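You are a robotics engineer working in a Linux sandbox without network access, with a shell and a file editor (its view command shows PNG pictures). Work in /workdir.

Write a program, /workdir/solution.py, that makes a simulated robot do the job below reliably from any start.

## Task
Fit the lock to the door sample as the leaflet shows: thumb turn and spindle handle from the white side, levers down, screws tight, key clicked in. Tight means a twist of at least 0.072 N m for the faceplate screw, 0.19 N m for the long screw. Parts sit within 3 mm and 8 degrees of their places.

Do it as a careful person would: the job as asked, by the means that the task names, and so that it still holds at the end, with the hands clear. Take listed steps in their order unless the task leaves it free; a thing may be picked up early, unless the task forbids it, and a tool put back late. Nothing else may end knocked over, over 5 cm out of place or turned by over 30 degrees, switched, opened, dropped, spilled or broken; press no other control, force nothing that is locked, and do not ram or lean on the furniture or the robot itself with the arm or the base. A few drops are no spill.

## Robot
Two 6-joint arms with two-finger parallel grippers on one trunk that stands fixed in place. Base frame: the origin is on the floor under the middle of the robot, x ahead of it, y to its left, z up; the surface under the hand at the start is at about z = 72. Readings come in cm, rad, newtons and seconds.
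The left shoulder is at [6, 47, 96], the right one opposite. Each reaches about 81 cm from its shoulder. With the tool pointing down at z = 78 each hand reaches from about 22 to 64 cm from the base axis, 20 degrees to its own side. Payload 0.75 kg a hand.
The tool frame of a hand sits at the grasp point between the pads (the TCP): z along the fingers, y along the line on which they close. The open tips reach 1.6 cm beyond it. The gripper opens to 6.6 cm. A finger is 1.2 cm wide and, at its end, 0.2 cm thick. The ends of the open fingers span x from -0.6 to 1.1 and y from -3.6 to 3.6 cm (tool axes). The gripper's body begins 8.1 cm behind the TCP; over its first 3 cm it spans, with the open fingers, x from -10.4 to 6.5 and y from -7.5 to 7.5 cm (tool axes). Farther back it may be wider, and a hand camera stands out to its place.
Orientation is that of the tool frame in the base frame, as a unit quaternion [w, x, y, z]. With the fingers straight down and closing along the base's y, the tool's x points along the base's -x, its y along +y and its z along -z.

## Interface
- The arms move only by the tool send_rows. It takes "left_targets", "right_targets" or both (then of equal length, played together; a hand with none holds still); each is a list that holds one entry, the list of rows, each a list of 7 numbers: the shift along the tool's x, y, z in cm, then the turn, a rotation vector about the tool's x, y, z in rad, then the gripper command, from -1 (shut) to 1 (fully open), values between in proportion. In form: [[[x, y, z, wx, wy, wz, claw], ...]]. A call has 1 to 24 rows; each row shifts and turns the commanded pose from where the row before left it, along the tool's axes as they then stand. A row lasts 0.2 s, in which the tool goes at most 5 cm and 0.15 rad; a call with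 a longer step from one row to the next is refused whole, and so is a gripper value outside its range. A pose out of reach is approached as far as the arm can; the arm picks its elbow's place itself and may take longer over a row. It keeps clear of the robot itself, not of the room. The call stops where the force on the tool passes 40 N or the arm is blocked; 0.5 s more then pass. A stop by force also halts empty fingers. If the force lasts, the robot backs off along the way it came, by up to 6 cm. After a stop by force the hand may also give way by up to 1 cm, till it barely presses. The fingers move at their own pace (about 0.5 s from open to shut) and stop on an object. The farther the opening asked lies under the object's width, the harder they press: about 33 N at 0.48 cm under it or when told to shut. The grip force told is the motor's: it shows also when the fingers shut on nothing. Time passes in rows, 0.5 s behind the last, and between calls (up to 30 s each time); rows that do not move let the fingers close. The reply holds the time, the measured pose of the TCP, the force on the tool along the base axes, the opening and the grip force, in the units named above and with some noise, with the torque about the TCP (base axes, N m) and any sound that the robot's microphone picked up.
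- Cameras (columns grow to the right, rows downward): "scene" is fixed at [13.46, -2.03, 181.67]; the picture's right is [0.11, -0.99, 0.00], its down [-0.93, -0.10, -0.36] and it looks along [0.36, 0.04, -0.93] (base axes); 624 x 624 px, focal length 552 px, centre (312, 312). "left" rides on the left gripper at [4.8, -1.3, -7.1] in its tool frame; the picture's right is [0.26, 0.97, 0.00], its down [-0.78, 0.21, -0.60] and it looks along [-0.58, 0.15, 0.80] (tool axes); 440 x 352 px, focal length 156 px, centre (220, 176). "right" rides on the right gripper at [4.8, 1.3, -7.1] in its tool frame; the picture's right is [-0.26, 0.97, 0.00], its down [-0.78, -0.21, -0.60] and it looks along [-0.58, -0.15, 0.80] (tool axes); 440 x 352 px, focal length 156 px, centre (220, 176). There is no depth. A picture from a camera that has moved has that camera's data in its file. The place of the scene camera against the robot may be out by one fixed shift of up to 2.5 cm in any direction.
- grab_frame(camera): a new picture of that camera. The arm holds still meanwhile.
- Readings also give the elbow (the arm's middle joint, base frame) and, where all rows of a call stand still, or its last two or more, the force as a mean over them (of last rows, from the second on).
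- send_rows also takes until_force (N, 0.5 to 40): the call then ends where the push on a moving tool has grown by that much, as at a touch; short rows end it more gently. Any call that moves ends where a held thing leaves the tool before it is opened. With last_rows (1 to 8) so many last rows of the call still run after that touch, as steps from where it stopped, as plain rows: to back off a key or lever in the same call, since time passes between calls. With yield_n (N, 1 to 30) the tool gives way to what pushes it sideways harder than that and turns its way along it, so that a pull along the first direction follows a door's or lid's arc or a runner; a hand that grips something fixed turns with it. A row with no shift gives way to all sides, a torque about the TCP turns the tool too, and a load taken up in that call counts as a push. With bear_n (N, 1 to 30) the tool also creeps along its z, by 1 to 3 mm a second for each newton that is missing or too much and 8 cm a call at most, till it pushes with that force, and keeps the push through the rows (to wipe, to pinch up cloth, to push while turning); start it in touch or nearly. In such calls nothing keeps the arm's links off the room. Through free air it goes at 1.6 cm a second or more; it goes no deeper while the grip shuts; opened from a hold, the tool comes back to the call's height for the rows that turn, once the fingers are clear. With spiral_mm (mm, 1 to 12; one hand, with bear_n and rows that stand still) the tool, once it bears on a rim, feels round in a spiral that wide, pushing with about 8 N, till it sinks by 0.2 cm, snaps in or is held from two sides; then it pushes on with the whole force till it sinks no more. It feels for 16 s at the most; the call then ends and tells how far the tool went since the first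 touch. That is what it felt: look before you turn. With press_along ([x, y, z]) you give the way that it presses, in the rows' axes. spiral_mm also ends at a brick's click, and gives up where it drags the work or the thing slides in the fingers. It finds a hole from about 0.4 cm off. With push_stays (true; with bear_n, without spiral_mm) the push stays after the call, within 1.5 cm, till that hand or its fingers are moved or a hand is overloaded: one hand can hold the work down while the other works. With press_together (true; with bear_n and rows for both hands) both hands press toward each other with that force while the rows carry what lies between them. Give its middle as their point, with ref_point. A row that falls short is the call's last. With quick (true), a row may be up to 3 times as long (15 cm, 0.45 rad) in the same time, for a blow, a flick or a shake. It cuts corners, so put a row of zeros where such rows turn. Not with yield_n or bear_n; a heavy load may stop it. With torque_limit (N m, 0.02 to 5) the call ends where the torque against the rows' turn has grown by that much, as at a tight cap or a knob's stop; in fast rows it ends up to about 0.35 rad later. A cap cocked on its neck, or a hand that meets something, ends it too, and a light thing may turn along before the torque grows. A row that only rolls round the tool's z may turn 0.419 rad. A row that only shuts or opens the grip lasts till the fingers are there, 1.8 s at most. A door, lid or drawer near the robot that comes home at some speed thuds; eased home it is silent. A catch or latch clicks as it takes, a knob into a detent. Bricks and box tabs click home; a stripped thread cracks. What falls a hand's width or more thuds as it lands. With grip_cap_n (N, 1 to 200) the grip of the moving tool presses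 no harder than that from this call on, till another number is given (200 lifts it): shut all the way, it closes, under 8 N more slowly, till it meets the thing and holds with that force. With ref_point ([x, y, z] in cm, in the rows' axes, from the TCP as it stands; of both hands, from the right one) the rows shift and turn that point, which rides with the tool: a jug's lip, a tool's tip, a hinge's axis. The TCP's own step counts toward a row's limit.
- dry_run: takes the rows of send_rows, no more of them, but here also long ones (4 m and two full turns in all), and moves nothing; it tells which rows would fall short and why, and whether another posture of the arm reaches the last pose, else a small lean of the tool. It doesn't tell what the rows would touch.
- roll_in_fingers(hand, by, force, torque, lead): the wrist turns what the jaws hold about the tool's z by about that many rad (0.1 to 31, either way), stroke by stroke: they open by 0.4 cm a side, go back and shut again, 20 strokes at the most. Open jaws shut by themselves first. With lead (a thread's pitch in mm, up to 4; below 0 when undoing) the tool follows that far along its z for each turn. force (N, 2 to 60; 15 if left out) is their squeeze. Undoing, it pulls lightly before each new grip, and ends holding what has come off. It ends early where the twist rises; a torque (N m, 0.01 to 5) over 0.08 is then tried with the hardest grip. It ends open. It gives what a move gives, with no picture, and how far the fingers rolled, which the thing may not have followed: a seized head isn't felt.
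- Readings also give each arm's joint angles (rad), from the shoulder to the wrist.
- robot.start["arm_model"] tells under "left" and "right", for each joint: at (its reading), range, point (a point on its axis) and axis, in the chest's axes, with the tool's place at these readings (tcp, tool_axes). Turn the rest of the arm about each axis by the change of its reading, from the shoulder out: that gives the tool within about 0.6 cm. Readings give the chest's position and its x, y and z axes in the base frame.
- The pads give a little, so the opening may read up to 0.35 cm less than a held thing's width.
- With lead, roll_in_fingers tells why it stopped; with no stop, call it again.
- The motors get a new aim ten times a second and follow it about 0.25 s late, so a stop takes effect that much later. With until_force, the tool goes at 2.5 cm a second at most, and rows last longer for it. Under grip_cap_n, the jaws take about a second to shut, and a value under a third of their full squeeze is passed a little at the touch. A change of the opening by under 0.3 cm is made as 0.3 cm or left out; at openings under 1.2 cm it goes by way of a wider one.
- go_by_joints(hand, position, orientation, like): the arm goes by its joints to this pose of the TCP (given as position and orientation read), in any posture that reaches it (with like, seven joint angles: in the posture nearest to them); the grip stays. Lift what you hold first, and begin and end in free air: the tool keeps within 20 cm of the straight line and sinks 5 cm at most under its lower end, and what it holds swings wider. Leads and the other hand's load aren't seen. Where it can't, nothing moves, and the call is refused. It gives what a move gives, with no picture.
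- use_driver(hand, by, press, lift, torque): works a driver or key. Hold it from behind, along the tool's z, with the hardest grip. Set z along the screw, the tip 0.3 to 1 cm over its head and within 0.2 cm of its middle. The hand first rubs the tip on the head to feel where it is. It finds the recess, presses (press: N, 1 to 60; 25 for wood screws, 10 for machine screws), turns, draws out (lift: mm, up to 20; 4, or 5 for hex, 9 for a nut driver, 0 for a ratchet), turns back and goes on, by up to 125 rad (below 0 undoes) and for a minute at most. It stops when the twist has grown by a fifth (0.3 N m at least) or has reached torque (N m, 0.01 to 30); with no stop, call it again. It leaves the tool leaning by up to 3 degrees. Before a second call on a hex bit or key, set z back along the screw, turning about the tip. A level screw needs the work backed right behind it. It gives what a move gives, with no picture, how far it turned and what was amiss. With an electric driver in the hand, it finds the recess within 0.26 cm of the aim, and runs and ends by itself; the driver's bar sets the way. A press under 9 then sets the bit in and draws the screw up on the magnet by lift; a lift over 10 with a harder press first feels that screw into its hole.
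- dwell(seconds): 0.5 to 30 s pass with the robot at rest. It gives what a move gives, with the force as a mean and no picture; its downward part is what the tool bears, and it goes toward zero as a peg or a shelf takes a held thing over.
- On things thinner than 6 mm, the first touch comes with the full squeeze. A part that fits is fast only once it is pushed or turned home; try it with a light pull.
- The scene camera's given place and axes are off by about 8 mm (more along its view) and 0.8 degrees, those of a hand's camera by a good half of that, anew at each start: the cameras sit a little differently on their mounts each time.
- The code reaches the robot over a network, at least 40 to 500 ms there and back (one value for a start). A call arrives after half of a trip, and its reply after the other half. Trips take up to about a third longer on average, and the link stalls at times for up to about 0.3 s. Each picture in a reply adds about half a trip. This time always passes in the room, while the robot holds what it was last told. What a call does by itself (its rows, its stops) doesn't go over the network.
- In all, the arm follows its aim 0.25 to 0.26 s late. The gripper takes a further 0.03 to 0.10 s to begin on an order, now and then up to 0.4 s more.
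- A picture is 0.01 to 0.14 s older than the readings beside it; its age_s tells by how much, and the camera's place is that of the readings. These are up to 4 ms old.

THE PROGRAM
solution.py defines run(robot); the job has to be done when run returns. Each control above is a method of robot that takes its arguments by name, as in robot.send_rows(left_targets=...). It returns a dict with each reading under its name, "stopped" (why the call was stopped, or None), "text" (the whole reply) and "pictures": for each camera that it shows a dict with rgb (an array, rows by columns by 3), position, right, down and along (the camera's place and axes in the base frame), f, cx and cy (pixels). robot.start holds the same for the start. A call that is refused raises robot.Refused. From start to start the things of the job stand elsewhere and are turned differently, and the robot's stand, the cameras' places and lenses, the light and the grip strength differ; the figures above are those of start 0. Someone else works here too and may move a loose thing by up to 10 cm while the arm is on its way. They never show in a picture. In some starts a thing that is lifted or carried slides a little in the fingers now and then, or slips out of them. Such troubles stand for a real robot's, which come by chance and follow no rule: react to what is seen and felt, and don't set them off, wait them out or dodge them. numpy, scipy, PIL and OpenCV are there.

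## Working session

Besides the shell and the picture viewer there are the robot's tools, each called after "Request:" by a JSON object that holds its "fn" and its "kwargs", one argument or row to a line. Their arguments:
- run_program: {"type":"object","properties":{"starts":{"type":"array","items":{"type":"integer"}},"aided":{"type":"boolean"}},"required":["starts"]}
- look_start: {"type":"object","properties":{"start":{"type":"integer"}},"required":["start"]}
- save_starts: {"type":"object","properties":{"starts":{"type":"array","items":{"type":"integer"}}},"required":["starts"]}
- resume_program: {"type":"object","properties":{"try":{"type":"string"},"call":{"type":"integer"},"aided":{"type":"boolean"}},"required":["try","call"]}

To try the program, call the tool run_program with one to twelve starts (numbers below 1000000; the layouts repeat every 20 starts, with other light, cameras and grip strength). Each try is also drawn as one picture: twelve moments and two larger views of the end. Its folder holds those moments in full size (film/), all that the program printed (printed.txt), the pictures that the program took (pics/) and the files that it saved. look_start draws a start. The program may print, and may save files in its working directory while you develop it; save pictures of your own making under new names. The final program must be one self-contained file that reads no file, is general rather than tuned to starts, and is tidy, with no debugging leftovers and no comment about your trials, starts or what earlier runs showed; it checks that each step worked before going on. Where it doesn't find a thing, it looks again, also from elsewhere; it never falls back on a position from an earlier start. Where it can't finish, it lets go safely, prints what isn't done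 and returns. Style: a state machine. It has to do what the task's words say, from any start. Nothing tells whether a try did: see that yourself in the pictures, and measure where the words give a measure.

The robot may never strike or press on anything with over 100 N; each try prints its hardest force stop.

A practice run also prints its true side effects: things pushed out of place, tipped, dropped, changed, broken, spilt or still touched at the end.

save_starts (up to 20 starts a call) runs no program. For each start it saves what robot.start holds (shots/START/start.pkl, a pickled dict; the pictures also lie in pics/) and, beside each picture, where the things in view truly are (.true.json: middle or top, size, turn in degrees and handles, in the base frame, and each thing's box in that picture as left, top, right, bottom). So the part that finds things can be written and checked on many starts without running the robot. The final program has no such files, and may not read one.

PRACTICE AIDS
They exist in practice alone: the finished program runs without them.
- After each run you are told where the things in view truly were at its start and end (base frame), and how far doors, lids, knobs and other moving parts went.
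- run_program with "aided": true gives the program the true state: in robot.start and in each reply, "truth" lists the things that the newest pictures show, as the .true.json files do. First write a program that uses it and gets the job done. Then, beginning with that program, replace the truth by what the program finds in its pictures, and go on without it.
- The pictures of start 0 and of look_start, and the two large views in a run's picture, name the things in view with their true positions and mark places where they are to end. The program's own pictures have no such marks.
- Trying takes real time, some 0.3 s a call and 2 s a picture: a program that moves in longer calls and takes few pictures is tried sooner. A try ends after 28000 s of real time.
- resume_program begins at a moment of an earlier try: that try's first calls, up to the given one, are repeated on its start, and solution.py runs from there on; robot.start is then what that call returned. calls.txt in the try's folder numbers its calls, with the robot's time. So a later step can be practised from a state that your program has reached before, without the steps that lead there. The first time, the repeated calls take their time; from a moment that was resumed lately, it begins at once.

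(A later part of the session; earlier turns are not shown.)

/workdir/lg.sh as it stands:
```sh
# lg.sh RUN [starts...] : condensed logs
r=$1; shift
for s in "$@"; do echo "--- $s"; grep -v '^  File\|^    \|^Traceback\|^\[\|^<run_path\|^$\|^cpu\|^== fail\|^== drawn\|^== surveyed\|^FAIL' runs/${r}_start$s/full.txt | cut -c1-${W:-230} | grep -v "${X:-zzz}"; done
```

Request:
{"fn": "resume_program", "kwargs": {
  "try": "081_start116",
  "call": 679
}}

```text
start 116: the program ran to its end; ended at 1661 s after 85 calls; force stops 0; side effects: wj inner is still touched; wj outer is still touched; picture: runs/084_start116/film.png
truly, at the start (base frame, cm): mortise lock middle [53.9, 23.6, 77.5], turned -98.0 degrees; lock cylinder middle [70.4, 36.3, 74.5], turned -141.0 degrees; spindle handle middle [52.6, 41.7, 72.9], turned 29.0 degrees; socket handle middle [50.1, -8.9, 72.9], turned 9.0 degrees; door key middle [60.5, -19.6, 74.4], turned -74.0 degrees; faceplate screw middle [44.1, -23.1, 76.8], turned -54.0 degrees; faceplate screw middle [46.5, -26.3, 76.8], turned -54.0 degrees; long screw middle [48.8, -29.5, 75.4], turned -54.0 degrees; screw stand middle [46.5, -26.3, 74.2], turned -54.0 degrees; lock holder middle [53.9, 23.6, 74.0], turned -98.0 degrees; door sample middle [62.0, 5.0, 81.2], turned -90.0 degrees; electric cross screwdriver middle [61.8, -34.7, 87.9], turned -59.0 degrees; key rest middle [60.6, -19.7, 73.0], turned -74.0 degrees; way bar (green end pushed in: it drives in; red: o middle [61.4, -34.9, 82.8], slid to 0.5 (shut -0.5, open 0.5)
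truly, at the end (base frame, cm): mortise lock middle [52.3, 5.5, 87.7], turned -92.0 degrees; lock cylinder middle [48.4, 7.0, 85.4], turned -93.0 degrees; spindle handle middle [55.9, 7.1, 80.5], turned -92.0 degrees; socket handle middle [55.4, -0.7, 80.9], turned -89.0 degrees; door key middle [60.5, -19.6, 74.4], turned -74.0 degrees; faceplate screw middle [42.2, 5.7, 89.7], turned -135.0 degrees; long screw middle [47.1, 5.7, 88.0], turned 9.0 degrees; door sample middle [52.3, 5.4, 81.2], turned -92.0 degrees; lock holder middle [53.9, 23.6, 74.0], turned -98.0 degrees; key rest middle [60.6, -19.7, 73.0], turned -74.0 degrees; screw stand middle [46.5, -26.3, 74.2], turned -54.0 degrees; cylinder rest middle [71.1, 35.5, 73.0], turned -74.0 degrees; electric cross screwdriver middle [61.7, -34.7, 87.9], turned -41.0 degrees; way bar (green end pushed in: it drives in; red: o middle [61.4, -35.0, 82.8], slid to 0.5 (shut -0.5, open 0.5); tool block middle [61.9, -34.5, 75.5], turned -60.0 degrees; leaflet middle [87.4, 39.9, 85.3], turned -92.0 degrees
truly, parts that move: way bar (green end pushed in: it drives in; red: o slides from -5 (shut) to 5 (open) mm: 5 at the start, 5 to 5 on the way, 5 at the end
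CRASH develop > press > bear > lean > _logged_follow > follow > send <run_path>.Trouble: stopped in row 1 (left hand): the arm was blocked; the commanded pose is now the measured one
```

Request:
{"fn": "resume_program", "kwargs": {
  "try": "081_start102",
  "call": 639
}}

```text
start 102: the program ran to its end; ended at 1806 s after 86 calls; force stops 0; side effects: wj inner is still touched; wj outer is still touched; picture: runs/085_start102/film.png
truly, at the start (base frame, cm): mortise lock middle [48.0, 20.5, 77.5], turned -108.0 degrees; lock cylinder middle [66.7, 45.1, 74.5], turned -172.0 degrees; spindle handle middle [46.3, 42.5, 72.9], turned 5.0 degrees; socket handle middle [40.4, -14.0, 72.9], turned -10.0 degrees; door key middle [64.3, -18.7, 74.4], turned -83.0 degrees; faceplate screw middle [41.8, -29.1, 76.8], turned -82.0 degrees; faceplate screw middle [42.4, -33.1, 76.8], turned -82.0 degrees; long screw middle [43.0, -37.0, 75.4], turned -82.0 degrees; door sample middle [57.0, 5.0, 81.2], turned -90.0 degrees; screw stand middle [42.4, -33.1, 74.2], turned -82.0 degrees; electric cross screwdriver middle [57.9, -33.7, 87.9], turned -68.0 degrees; way bar (green end pushed in: it drives in; red: o middle [57.5, -33.9, 82.8], slid to 0.5 (shut -0.5, open 0.5); lock holder middle [48.0, 20.5, 74.0], turned -108.0 degrees; key rest middle [64.3, -18.9, 73.0], turned -83.0 degrees; tool block middle [58.0, -33.6, 75.5], turned -68.0 degrees
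truly, at the end (base frame, cm): mortise lock middle [52.6, 5.1, 87.7], turned -90.0 degrees; lock cylinder middle [48.8, 6.6, 85.4], turned -92.0 degrees; spindle handle middle [56.2, 6.8, 80.5], turned -93.0 degrees; socket handle middle [56.0, -0.8, 80.8], turned -102.0 degrees; door key middle [64.3, -18.7, 74.4], turned -83.0 degrees; door sample middle [52.7, 5.1, 81.2], turned -90.0 degrees; lock holder middle [47.9, 20.4, 74.0], turned -107.0 degrees; key rest middle [64.3, -18.9, 73.0], turned -83.0 degrees; electric cross screwdriver middle [58.1, -33.5, 87.9], turned -50.0 degrees; way bar (green end pushed in: it drives in; red: o middle [57.6, -33.9, 82.9], slid to 0.5 (shut -0.5, open 0.5); tool block middle [57.9, -33.7, 75.5], turned -70.0 degrees; leaflet middle [87.4, 25.7, 85.3], turned -93.0 degrees; cylinder rest middle [66.9, 44.0, 73.0], turned -106.0 degrees; screw stand middle [42.4, -33.1, 74.2], turned -82.0 degrees
truly, parts that move: way bar (green end pushed in: it drives in; red: o slides from -5 (shut) to 5 (open) mm: 5 at the start, 5 to 5 on the way, 5 at the end
```

```bash
cd /workdir; X='  fit\|took' bash lg.sh 084 116;  X='  fit\|took' bash lg.sh 085 102
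```

```text
--- 116
 enter [-0.09  0.15 -0.36] [-0.05  0.01  0.71] 87/38u
 left -93/32u [0.33 0.95 1.1  1.12 1.13 1.31]
   R [-0.04 0.09 -0.47 | -0.3 -0.0 -0.3] L [0.03 -0.04 0.01 | 0.0 -0.3 -0.1] lag [ -3.  -6.   9.   3.  -2. -10.] [0. 1. 0.] [-4.  5.  3.]
   R [0.07 0.11 -0.17 | -0.5 -0.7 0.1] L [0.02 -0.03 0.00 | -0.1 0.1 -0.1] lag [  4.   8. -16.   5.   4.  14.] [-17. -13.   6.] [-14.   8.   5.]
 slide 0.47@1(-0,1) 0.17@0(1,1)
   R [0.09 0.10 -0.17 | -0.2 -0.3 0.3] L [-0.02 -0.03 -0.01 | -0.2 0.4 0.1] lag [ 1. -6. 10. 13. -3.  3.] [-2. -8.  1.] [-2.  7.  4.]
   R [0.05 0.11 -0.18 | 0.1 0.2 0.0] L [-0.01 -0.05 0.02 | -0.3 0.3 0.0] lag [ 3. -8.  9.  4. -5.  4.] [10. -1. -0.] [-6.  9.  3.]
   R [0.05 0.12 -0.18 | 0.0 0.4 -0.3] L [0.04 -0.06 -0.01 | -0.3 0.3 0.2] lag [ 2. -8.  8.  5. -4. -8.] [ 8. -6.  1.] [-6. 16.  4.]
   R [0.01 0.12 -0.20 | 0.0 0.2 -0.6] L [0.06 -0.06 -0.00 | -0.3 0.1 0.1] lag [  1.   0. -11.  -3.  11.  -3.] [15. -2. -0.] [-6. 18.  2.]
   R [-0.04 0.02 -0.16 | -0.0 0.3 -0.3] L [0.03 -0.13 -0.04 | -0.6 0.3 0.4] lag [ -1.   4. -14.  -3.  11.  -7.] [-12. -22.   0.] [-6. 18. -2.]
  [763] stopped in row 1 (left hand): the arm was blocked; the commanded pose is now the measured one
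 TROUBLE c764 stopped in row 1 (left hand): the arm was blocked; the commanded pose is now the measured one < send follow lean bear press develop
 press 0.17@2(1,1) 0.18@4(1,1) 0.18@6(0,1) 0.20@8(0,1) 0.16@10(-0,0)
CRASH develop > press > bear > lean > _logged_follow > follow > send <run_path>.Trouble: stopped in row 1 (left hand): the arm was blocked; the commanded pose is now the measured one
--- 102
 enter [-0.12 -0.07 -0.21] [-0.08  0.06  0.57] 88/46u
 left -91/32u [0.3  0.9  1.2  1.27 1.06 1.22]
   R [-0.15 0.05 -0.71 | 0.2 0.0 0.2] L [-0.00 -0.11 0.02 | -0.1 -0.2 0.0] lag [ -3.   5. -14.  -7.   7.   7.] [-14.  -9.  -0.] [-6.  6.  3.]
   R [0.00 0.07 -0.22 | -0.2 0.2 -0.0] L [0.03 -0.11 0.01 | -0.2 -0.1 0.0] lag [  2.   8. -20.  -5.   3.   7.] [-17. -11.  -0.] [-10.   6.   4.]
 slide 0.71@1(-2,1) 0.22@0(0,1)
   R [0.01 0.18 -0.18 | -0.1 -0.1 0.2] L [0.03 -0.13 0.03 | -0.2 -0.3 -0.1] lag [ 0. -2. -3. -0. -2.  6.] [-2. -7.  2.] [-5.  9.  3.]
   R [0.01 0.16 -0.19 | -0.0 0.2 0.0] L [-0.01 -0.14 0.03 | -0.3 -0.1 -0.0] lag [ 2. -5. -1. -1. -4.  4.] [ 6. -4. -0.] [-11.  13.   6.]
   R [0.01 0.13 -0.17 | 0.1 0.1 0.0] L [-0.02 -0.16 0.04 | -0.3 -0.1 0.0] lag [ 2. -6. -0. -4. -3.  6.] [ 9. -5. -0.] [-7. 16.  4.]
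   R [-0.09 0.05 -0.15 | 0.1 0.4 0.0] L [-0.03 -0.19 0.03 | -0.3 -0.0 0.0] lag [ 2. -5. -0. -7. -7.  2.] [ -2. -14.  -0.] [-8. 19.  3.]
  [721] heard: snap
   R [-0.05 0.14 0.00 | 0.4 0.2 -0.1] L [-0.04 -0.29 0.10 | -0.5 -0.2 0.0] lag [  1.  -4.  -8. -16.   2.   9.] [  0. -16.  -0.] [-6. 20.  3.]
 press 0.18@2(0,2) 0.19@4(0,2) 0.17@6(0,1) 0.15@8(-1,1) -0.00@10(-1,1)
   R [-0.05 0.16 0.01 | -0.0 0.2 -0.0] L [-0.05 -0.29 0.10 | -0.6 -0.1 -0.0] lag [  1.  -3. -10. -13.   3.   8.] [-14. -17.  -0.] [-4. 13.  2.]
   R [-0.05 0.18 0.03 | -0.4 0.3 -0.0] L [-0.01 -0.25 0.06 | -0.5 -0.0 0.0] lag [-0. -6. -1. -2. -4. -5.] [10.  6. -0.] [-8.  3.  2.]
```

```bash
cd /workdir && ls && wc -l src/* && cat mk.py
```

```text
bot.py
cylP.pkl
dev.py
e0.py
e1.py
e2.py
e3.py
ed.py
fl.py
fs.py
hooks.py
kin.py
lay.py
ld.py
lg.sh
main.py
mdl.py
mk.py
mont.py
o1.txt
o2.txt
old
p.py
pics
runs
sheet.py
shots
solution.py
src
start0
t_a.py
t_b.py
t_c.py
t_d.py
t_f.py
t_h.py
t_l.py
t_m.py
t_p.py
t_q.py
t_r.py
t_s.py
t_s2.py
t_x.py
v
zs.py
   110 src/10_geometry.py
   162 src/20_shape.py
   236 src/30_models.py
   246 src/40_vision.py
   100 src/45_search.py
   140 src/50_scene.py
    87 src/55_kinematics.py
   410 src/58_arm.py
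   202 src/60_grasps.py
   209 src/70_bench.py
   168 src/75_hands.py
   147 src/78_fitting.py
   279 src/80_steps.py
    83 src/90_machine.py
  2579 total
import sys,glob,base64,pickle,re
# mk.py [exp.py] [runs/NNN/ck_name.pkl ...]  -> solution.py ; no args -> final build
src=''.join(open(f).read() for f in sorted(glob.glob('/workdir/src/*.py')))
if len(sys.argv)>1:
    res={}
    for p in sys.argv[2:]:
        if '/' not in p: r,s,n=p.split(':'); p='runs/%03d_start%s/ck_%s.pkl'%(int(r),s,n)
        run,name=re.match(r'(.*)/ck_(.*)\.pkl',p).groups()
        l=[l for l in open(run+'/full.txt') if l.startswith('== '+name+' ')][-1]; print(run,l.strip())
        res[float(re.search(r't=([\d.]+)',l).group(1))]=base64.b64encode(open(p,'rb').read()).decode()
    src+=open('/workdir/hooks.py').read()+'\n\n'+open('/workdir/e0.py').read()+open(sys.argv[1]).read()+'\nRESUME='+repr(res)+'\n'
compile(src,'solution.py','exec'); open('/workdir/solution.py','w').write(src)
```

```bash
cd /workdir && cat src/78_fitting*
```

```text
# ----------------------------------------------------------------------------
# Putting a part into its hole.
# ----------------------------------------------------------------------------

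class Inserting(Handling):
    def oversee(self, course, distance):
        """Has the free arm watch the part and its hole, if it can, across the view of the hand that bears it."""
        eye, way = course.part.bearer.other, course.way
        balls = course.part.shape.balls(course.place(course.entry + 1))[:, :3]
        hole = place(course.place(course.entry), course.tip)
        across = unit(np.cross(way, hole - eye.other.camera.pose[:3, 3]))
        across *= np.sign(across @ (hole - eye.shoulder[:3, 3]))
        direction = across + 0.5 * way if way[2] < -0.5 else (0.8, 0.3 * way[1], -0.5)
        near = balls[np.linalg.norm(balls - hole, axis=1) < 0.8 * distance]
        points = np.vstack([near[::len(near) // 8 + 1], hole + np.outer((-2, 0, 0, 2), X)])
        tools = [course.tool(course.entry / 2), course.tool(0), course.tool(0) @ pose(-STANDOFF * Z)]
        try:
            self.watch(eye, points, direction, distance, [eye.other.nearest(tool, eye.other.joints) for tool in tools])
        except Trouble:
            return []
        return [eye]

    def glance(self, course, eyes):
        """The hand that bears the part, and those that watch, see how it stands to the door."""
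        marks = [self.door] * (course.parent.parent is self.door) + [course.parent]
        if self.lock.parent is self.door and course.way[2] < -0.5 and self.door in marks:
            marks.insert(1, self.lock)
        self.check_hold(course.part.bearer, eyes, marks)

    def creep(self, course, eyes, beyond, aside=(0, 0)):
        """Takes aim from 1 cm off and goes on slowly, one way, as if the tip went in by so much. On a level
        way the soft waist lets a tip that touches slide forward, so the aim lies on the hole's near side."""
        arm, slip = course.part.bearer, 0.18 * (abs(course.way[2]) < 0.5)
        aside = np.subtract(aside, (slip, 0))
        if course.short < course.entry + 0.3:
            arm.lean(course.tool(course.entry + 0.3, aside), -course.way)
        arm.line(course.tool(course.entry + 1, aside))
        self.glance(course, eyes)
        for short in (0.6, 0.25):
            arm.follow(arm.track([course.tool(course.entry + short, aside)]))
        arm.follow(arm.track([course.tool(course.entry - beyond - slip, aside)]), pace=0.06, free=False)

    def enter(self, course, eyes, beyond):
        """Creeps up to the hole, time and again, until the tip goes in. Where a good aim fails, it aims aside."""
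        aims = [(0, 0), (0, 0), (0, 0.07), (0, -0.07), (0.07, 0), (-0.07, 0), (0, 0.14), (0, -0.14)]
        self.glance(course, eyes)
        for attempt in range(12):
            if course.short < course.entry - beyond:
                return
            self.creep(course, eyes, beyond, aims[0])
            if attempt > 1 and course.short > course.entry - 0.55 * beyond and course.part not in self.screws:
                self.stir(course, 0.25, 1.5)
            if course.short < course.entry - 0.55 * beyond:
                return
            if np.linalg.norm(course.miss()[:2] - aims[0]) < 0.09:
                aims.append(aims.pop(0))
            course.part.loosen(0.05 * course.part.play)
        raise Trouble(f"the {course.part.name} does not go in")

    def stir(self, course, radius, force):
        """Leans the part on what stops it, leads it twice round its way and rocks it about that."""
        arm, tools = course.part.bearer, []
        axis, tool = pose(place(course.part.pose, course.tip), course.frame), course.tool(course.short)
        for share in np.linspace(0, 1, 25)[1:]:
            size, angle = radius * np.sin(np.pi * share) ** 0.5, 4 * np.pi * share
            step = pose((size * np.cos(angle), size * np.sin(angle), 0.15), turn(Z * size * 0.2 * np.sin(1.5 * angle)))
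            tools.append(axis @ step @ inverse(axis) @ tool)
        arm.target = arm.joints
        arm.follow(arm.track(tools), pace=0.6, force=force * course.way, free=False)

    def bear(self, course, stride, force):
        """Aims the part a stride further and pushes on it; a hand that backs the work pushes back."""
        arm = course.part.bearer
        if arm.other.backing is not None:
            arm.other.lean(arm.other.backing, -course.way, -(force + 1) * course.way)
        miss = difference(course.tool(course.short), arm.tool.pose)
        miss[:3] -= course.way * (miss[:3] @ course.way)
        course.trim = 0.75 * course.trim + 0.6 * miss / max(1, 2.5 * np.linalg.norm(miss[:3]), 25 * np.linalg.norm(miss[3:]))
        arm.lean(nudged(course.tool(course.short - stride), course.trim), course.way, force * course.way)

    def slide(self, course, near, limit=5.0, longest=0.8):
        """Slides a part that has gone in on to within `near` of its seat, and stirs it where it sticks."""
        stride, force, patience = 0.3, 0.5, 3.0
        while course.short > near and patience > 0:
            before, most = course.short, limit * (0.6 if patience == 3 else 1)
            self.bear(course, stride, force)
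            gain = before - course.short
            if gain < 0.08 and force >= most:
                force *= 0.7
                self.stir(course, 0.3 - 0.05 * patience, force)
                patience -= 0.2 if before - course.short > 0.1 else 1
            force = np.clip(force + np.clip(1.5 - 2 * gain / stride, -1, 1.5), 0, most)
            stride = np.clip(1.3 * gain + 0.1, 0.1, min(longest, course.short + 0.2))
        return course.short <= near

    def press(self, course, forces):
        """Pushes on a part by one force after the other, until it clicks or strays; tells whether it clicked."""
        clicks = self.scene.clicks
        for force in forces:
            self.bear(course, 0.1, force)
            if self.scene.clicks > clicks or np.linalg.norm(course.miss()[:2]) > 0.3 + 0.02 * force:
                break
        return self.scene.clicks > clicks

    def send_home(self, course, eyes, limit):
        """Slides and presses a part on by a force up to a limit, and sees whether it is home."""
        arm = course.part.bearer
        if self.slide(course, 0.45, limit):
            self.press(course, np.linspace(0, limit, 5)[1:])
        if arm.other.backing is not None:
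            self.bear(course, 0, limit / 2)
        self.bear(course, 0, 0)
        self.door.loosen(lying(self.door.pose, 0.2, 0.7))
        self.see([arm, *eyes], self.door, course.parent, course.part)
        return course.short < 0.15

    def squeeze(self, course):
        """Both hands press toward each other, harder and harder, until the part snaps in."""
        clicks, still = self.scene.clicks, [[[0, 0, 0, 0, 0, 0, -1]] * 14]
        for force in (9, 12, 16, 20, 25):
            reply = course.part.bearer.call(self.robot.send_rows, left_targets=still, right_targets=still,
                                            bear_n=force, press_together=True)
            if self.scene.clicks > clicks or reply["stopped"]:
                break
        for arm in self.scene.arms:
            arm.rest()

    def draw_bit(self, course):
        """Pulls lightly and turns back by degrees, as the twist that is left clamps the bit in the recess."""
        arm, seated, short = self.driver.bearer, self.driver.pose, course.short
        for angle in np.arange(0, 18, 1.5):
            arm.lean(nudged(seated, np.r_[0.8 * Z, angle * DEG * Z]) @ inverse(self.driver.local), Z)
            if course.short > short + 0.45:
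                break
        arm.line(shifted(arm.tool.pose, 4 * Z), free=False)

    def draw_out(self, course):
        """Takes a part back from its hole, if a light pull does it."""
        arm = course.part.bearer
        if np.linalg.norm(course.miss()[:2]) < 2 and -2 < course.short < course.entry + 0.5:
            if course.parent in self.screws:
                self.draw_bit(course)
            else:
                arm.haul(shifted(arm.tool.pose, (course.short - course.hover) * course.way), 6)
                arm.relax()
```

```bash
cd /workdir && cat src/80_steps*
```

```text
# ----------------------------------------------------------------------------
# The steps of the job.
# ----------------------------------------------------------------------------

FREE_REACH, LADEN_REACH, WRIST_REACH = 74.5, 68.0, 58.5     # level distances from a shoulder
DOOR_HOLDS = 6.5                                            # a push that does not slide the door sample
PAYLOAD = 7.0


class Job(Inserting):
    def __init__(self, robot):
        super().__init__(robot)
        self.door_place, self.snapped = None, set()

    # Where the door sample stands

    def site_costs(self, shifts, purpose):
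        """What speaks against each shift of the door sample, above all for the part that is to go in next:
        the arms' reach, and things that stand in the way of its base or of the hanging levers."""
        door, solids = self.door.pose, self.scene.solids([self.door, *self.door.borne])

        def beyond(arm, point, reach):
            return np.maximum(arm.span(place(door, point) + shifts) - reach, 0)

        def hindrance(arm, way):
            lever = place(door, [(SPINDLE_X, -y * arm.sense, 3.4) for y in PLATE_FACE + NECK + np.arange(way + 1)])
            return (5 * np.maximum(0.8 - gaps(lever + shifts[:, None], TUBE, solids), 0)
                    + beyond(arm, (SPINDLE_X, -22.6 * arm.sense, 0), WRIST_REACH))

        laden = [beyond(arm, PILOT_X * X, LADEN_REACH) for arm in (self.left, self.right)]
        screws = beyond(self.right, PILOT_X * X, FREE_REACH) + np.min(laden, 0) + beyond(self.left, 0 * X, LADEN_REACH - 2)
        spindle, socket = hindrance(self.left, 11), hindrance(self.right, 5)
        needs = {self.lock: 4 * screws + 2 * (laden[1] > 1.5) + 4 * np.minimum(spindle + socket, 1),
                 self.spindle: 20 * spindle + 4 * np.minimum(socket, 1), self.socket: 20 * socket}
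        base = place(door, lattice((-14.5, -8.5), (14.5, 8.5), 1) + 0.4 * Z)
        rim = np.vstack([base[0], base[-1], base[:, 0], base[:, -1]])
        room = np.array([gaps(rim + share * shifts[:, None], 0, solids) for share in np.linspace(0, 1, 6)])
        length = np.linalg.norm(shifts, axis=1)
        return (needs[purpose] + 3 * (length > 0) + 0.3 * length + 0.3 * np.abs(shifts[:, 1])
                + 1000 * (room.min(0) < np.minimum(room[0] - 0.1, 1)) + 2 * np.maximum(2.5 - room[-1], 0))

    def site_door(self, purpose):
        """Slides the door sample to where there is reach and room to put a part in."""
        if self.door_place is None:
            self.door_place = self.door.pose[:3, 3]
        for _ in range(3):
            shifts = lattice((-16, -8), (16, 8), 1).reshape(-1, 3)
            away = self.door.pose[:3, 3] + shifts - self.door_place
            shifts = shifts[(np.abs(away[:, :2] - (-5.5, 0)) < (10, 8.5)).all(1) | ~shifts.any(1)]
            shift = shifts[self.site_costs(shifts, purpose).argmin()]
            if not shift.any():
                return
            self.shift_door(shift)

    def return_door(self):
        for _ in range(3):
            away = flat(self.door_place - self.door.pose[:3, 3])
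            if np.linalg.norm(away) < 3.8:
                return
            self.shift_door(away - 2 * unit(away))
        raise Trouble("the door sample is not back in its place")

    def shift_door(self, shift):
        """The arm whose soft waist has less to bear slides the door sample, and takes some of its weight meanwhile."""
        door, way, options = self.door, unit(shift), []
        for arm in self.scene.arms:
            places = [shifted(door.pose, shift + 6 * way), door.pose]
            merits, joints = rate(arm, door, door.grasps, places, without=door.borne)
            merits = np.minimum(merits, rate(arm, door, door.grasps, [door.pose])[0])
            points = place(door.pose, door.grasps["pose"][:, :3, 3])
            merits -= (0.3 * np.abs(np.cross(points - arm.shoulder[:3, 3], way)[:, 2])
                       + (0.1 + abs(way[1])) * np.abs(door.grasps["pose"][:, 0, 3]))
            options += [(merits[choice], arm, door.grasps[choice], joints[choice, -1]) for choice in best_of(merits, 1)]
        if not options:
            raise Trouble("the hands find no way to shift the door sample")
        _, arm, grasp, standoff = max(options, key=lambda option: option[0])
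        self.park(arm.other)
        self.take(arm, door, grasp, standoff)
        with door.trying(grasp):
            arm.haul(shifted(arm.tool.pose, shift), 25, force=3 * way + PAYLOAD * Z)
        arm.rest()
        self.release_door(arm)
        self.find_door()

    def release_door(self, arm):
        self.let_go(arm)
        self.note(self.door, upright(self.door.pose), 0.4, 3)
        self.park(arm)

    # The lock and its screws

    def fit_lock(self):
        arm, lock = self.left, self.lock
        course = Course(lock, self.door, [pose(DOOR_TOP * Z)], -Z, (0, 0, -7.4), 7.1, hover=3.5)
        self.door.shape = door_shape(lock_in=course.engaged)
        self.fetch(arm, course, lift=6, tilt=20)
        eyes = self.oversee(course, 17)
        self.enter(course, eyes, 0.6)
        if not self.slide(course, 0.6, longest=1.2):
            raise Trouble("the lock sticks in its mortise")
        self.door.shape = door_shape(lock_in=True)
        for radius in (0.15, 0.2, 0.25, 0.3, 0.3):
            self.bear(course, 0.3, 2)
            self.stir(course, radius, 3)
            self.let_go(arm, self.door)
            self.door.loosen(lying(self.door.pose, 0.1, 0.4))
            lock.reset(self.door, pose((DOOR_TOP + 0.15) * Z), doubt([0.1, 0.1, 0.15], [1, 0.6, 0.5]))
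            if lock in self.see([arm, *eyes], self.door, lock) and course.short + 11 * abs(lock.local[2, 0]) < 0.19:
                self.scene.tie(lock, self.door, course.place(0), doubt([0.1, 0.08, 0.02], [0.5, 0.1, 0.3]))
                return
            self.take(arm, lock, lock.taken, arm.joints)
        raise Trouble("the faceplate does not lie flush")

    def set_screw(self, screw, x):
        arm, length = self.right, screw.shape.length
        seats = spun(pose((x, 0, DOOR_TOP + PROUD + 0.2)))
        course = Course(screw, self.door, seats, -Z, -length * Z, length - PROUD - 0.2, hover=2)
        self.fetch(arm, course, lift=length - 0.5, tilt=60)
        eyes = self.oversee(course, 11)
        for _ in range(6):
            self.enter(course, eyes, 0.4)
            if arm.haul(course.tool(0), 1.5, stride=0.6) < 0.5:
                break
            self.draw_out(course)
        else:
            raise Trouble(f"the {screw.name} does not go in")
        self.let_go(arm, self.door)
        screw.reset(self.door, pose((x, 0, DOOR_TOP + PROUD)), doubt(0.03, [1, 1, 0]))
        if screw not in self.see([arm, *eyes], self.door, screw):
            self.examine(screw, [arm])

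    def drive(self, screw):
        """Sets the bit on a screw and bears on it, which starts the motor, until the clutch clicks.
        The screw is tight if it has sunk by then, or if the clutch clicks again on a second go."""
        arm, clicks = self.driver.bearer or self.right, 0
        if arm.span(screw.pose[:3, 3]) > max(LADEN_REACH, arm.other.span(screw.pose[:3, 3])) + 1.5:
            arm = arm.other
        course = Course(self.driver, screw, spun(np.eye(4)), -Z, (0, 0, 0), 0, hover=3)
        self.fetch(arm, course, lift=8, tilt=25)
        eyes = self.oversee(course, 12)
        self.glance(course, eyes)
        for _ in range(10):
            self.creep(course, eyes, 0.25)
            for depth in (0.5, 0.75, 1.0, 1.25):
                if course.short < 0.4 - depth:
                    arm.follow(arm.track([course.tool(-depth)]), pace=0.06, free=False)
            if np.linalg.norm(course.miss()[:2]) < 0.13:
                if self.press(course, (2, 4, 7, 10, 13) + (16,) * 8) and not self.press(course, (16, 16)):
                    clicks += 1
                    if screw.local[2, 3] + course.short < DOOR_TOP + PROUD - 0.3 or clicks > 1:
                        break
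                screw.loosen(doubt([0, 0, 0.25], 0))
                self.driver.loosen(0.2 * self.driver.play)
        else:
            raise Trouble(f"the {screw.name} is not tight")
        self.draw_bit(course)
        screw.reset(self.door, pose((*screw.local[:2, 3], DOOR_TOP + 0.4)), doubt(0.03, [1, 1, 0]))

    def stow_driver(self):
        arm = self.right
        seats = [pose(0.6 * Z, turn(Z * angle * DEG)) for angle in (0, -9, 9, -18, 18)]
        course = Course(self.driver, self.block, seats, -Z, (0, 0, 0), 6.4)
        self.fetch(arm, course, lift=8, tilt=25)
        self.enter(course, [], 0.6)
        self.slide(course, 0.2, longest=1.2)
        if course.short > 1.5:
            raise Trouble("the driver sticks in its block")
        self.let_go(arm)
        self.driver.loosen(doubt(0.15, 1.5))
        if not self.see([arm], self.driver):
            self.examine(self.driver, [arm])

    # The parts that go in from the sides

    def fit_level(self, arm, course, lift, distance, back, snaps=False):
        """Puts a part in along a level way and presses it home, if need be while the other hand holds `back`."""
        part = course.part
        self.fetch(arm, course, lift)
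        if not course.engaged:
            self.snapped.discard(part)
        eyes = self.oversee(course, distance)
        self.enter(course, eyes, 0.55)
        clicks = self.scene.clicks - (not snaps or part in self.snapped)
        if back is self.spindle or not self.send_home(course, eyes, DOOR_HOLDS) or self.scene.clicks == clicks:
            self.brace(arm.other, back, part.pose[:3, 3])
            self.send_home(course, [], 11 if back is self.door else 6)
            if self.scene.clicks == clicks and course.short < 0.8:
                self.squeeze(course)
            self.withdraw(arm.other)
        if self.scene.clicks > clicks:
            self.snapped.add(part)
        if part not in self.snapped or not snaps and course.short > 0.25:
            raise Trouble(f"the {part.name} does not go home")
        self.let_go(arm, self.door)
        self.door.loosen(lying(self.door.pose, 0.2, 0.7))
        part.reset(self.door, inverse(self.door.pose) @ course.place(0.05), doubt([0.04, 0.2, 0.04], 1.5))
        if part in self.see([arm, *eyes], self.door, part) and course.short > (0.8 if snaps else 0.3):
            raise Trouble(f"the {part.name} has not stayed home")

    def fit_cylinder(self):
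        course = Course(self.cylinder, self.door, [pose((CYLINDER_X, -0.1, HOLE_HEIGHT))], -Y, (-0.8, -3, 0), 6.02)
        self.fit_level(self.left, course, 3, 14, self.door)

    def fit_spindle(self):
        course = Course(self.spindle, self.door, [pose((SPINDLE_X, PLATE_FACE, HOLE_HEIGHT))], -Y, -SPINDLE * Y, SPINDLE)
        self.fit_level(self.left, course, 6, 14, self.door)
        self.spindle.play = doubt([0.03, 0.5, 0.03], [2, 1, 2])

    def fit_socket(self):
        course = Course(self.socket, self.spindle, [pose(-2 * PLATE_FACE * Y, turn(np.pi * Z))], Y, (0, 0, 0), 1.76)
        self.fit_level(self.right, course, 6, 12, self.spindle, snaps=True)

    def fit_key(self):
        course = Course(self.key, self.cylinder, [pose(-3 * Y)], Y, 2.6 * Y, 2.6)
        self.fit_level(self.right, course, 3, 10, self.cylinder, snaps=True)

    # After trouble

    def recover(self):
        """Brings both arms to rest and clear of things, and finds out anew what they hold."""
        for arm in self.scene.arms:
            arm.rest()
            arm.links.loosen(np.eye(6) * (0.3 * DEG) ** 2)
        for arm in self.scene.arms:
            if arm.load is self.door:
                self.release_door(arm)
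            elif arm.load is not None and arm.opening < 0.08:
                self.lose(arm)
        for arm in self.free_arms:
            with suppress(Trouble):
                if arm.claw == -1 or arm.clearance(arm.joints) < 1.5:
                    self.withdraw(arm)
            self.park(arm)
        for arm in self.scene.arms:
            if arm.load is not None:
                self.draw_out(self.course)
                if not any(self.regain(arm) for _ in range(2)) and not self.course.engaged:
                    self.park(arm.other)
                    self.lay_down(arm)
        if self.scene.floor == BENCH:
            self.find_door()

    def lose(self, arm):
        """The load has left the fingers: it has either sunk into its hole or fallen somewhere."""
        part, course = arm.load, self.course
        part.known, arm.load = course.engaged, None
        part.hand_to(self.door if course.engaged and part is not self.driver else None)
        if course.engaged and course.way[2] < -0.5:
            part.local = shifted(part.local, -course.short * Z)

    def give_up(self):
        """Leaves nothing in the hands, and the tool and the door sample in their places if it can."""
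        troubles = Trouble, self.robot.Refused, np.linalg.LinAlgError
        with suppress(*troubles):
            self.recover()
            if self.driver.bearer is not None:
                self.stow_driver()
        for arm in self.scene.arms:
            with suppress(*troubles):
                self.unload(arm)
        with suppress(*troubles):
            if self.door_place is not None and len(self.free_arms) == 2:
                self.return_door()
        for arm in self.scene.arms:
            with suppress(*troubles):
                self.unload(arm)

    def unload(self, arm):
        if arm.load is not None and (arm.load is self.door or self.course.engaged):
            self.let_go(arm)
        elif arm.load is not None:
            self.lay_down(arm)
        self.park(arm)

    def clear_hands(self):
        for arm in self.scene.arms:
            self.park(arm)
```

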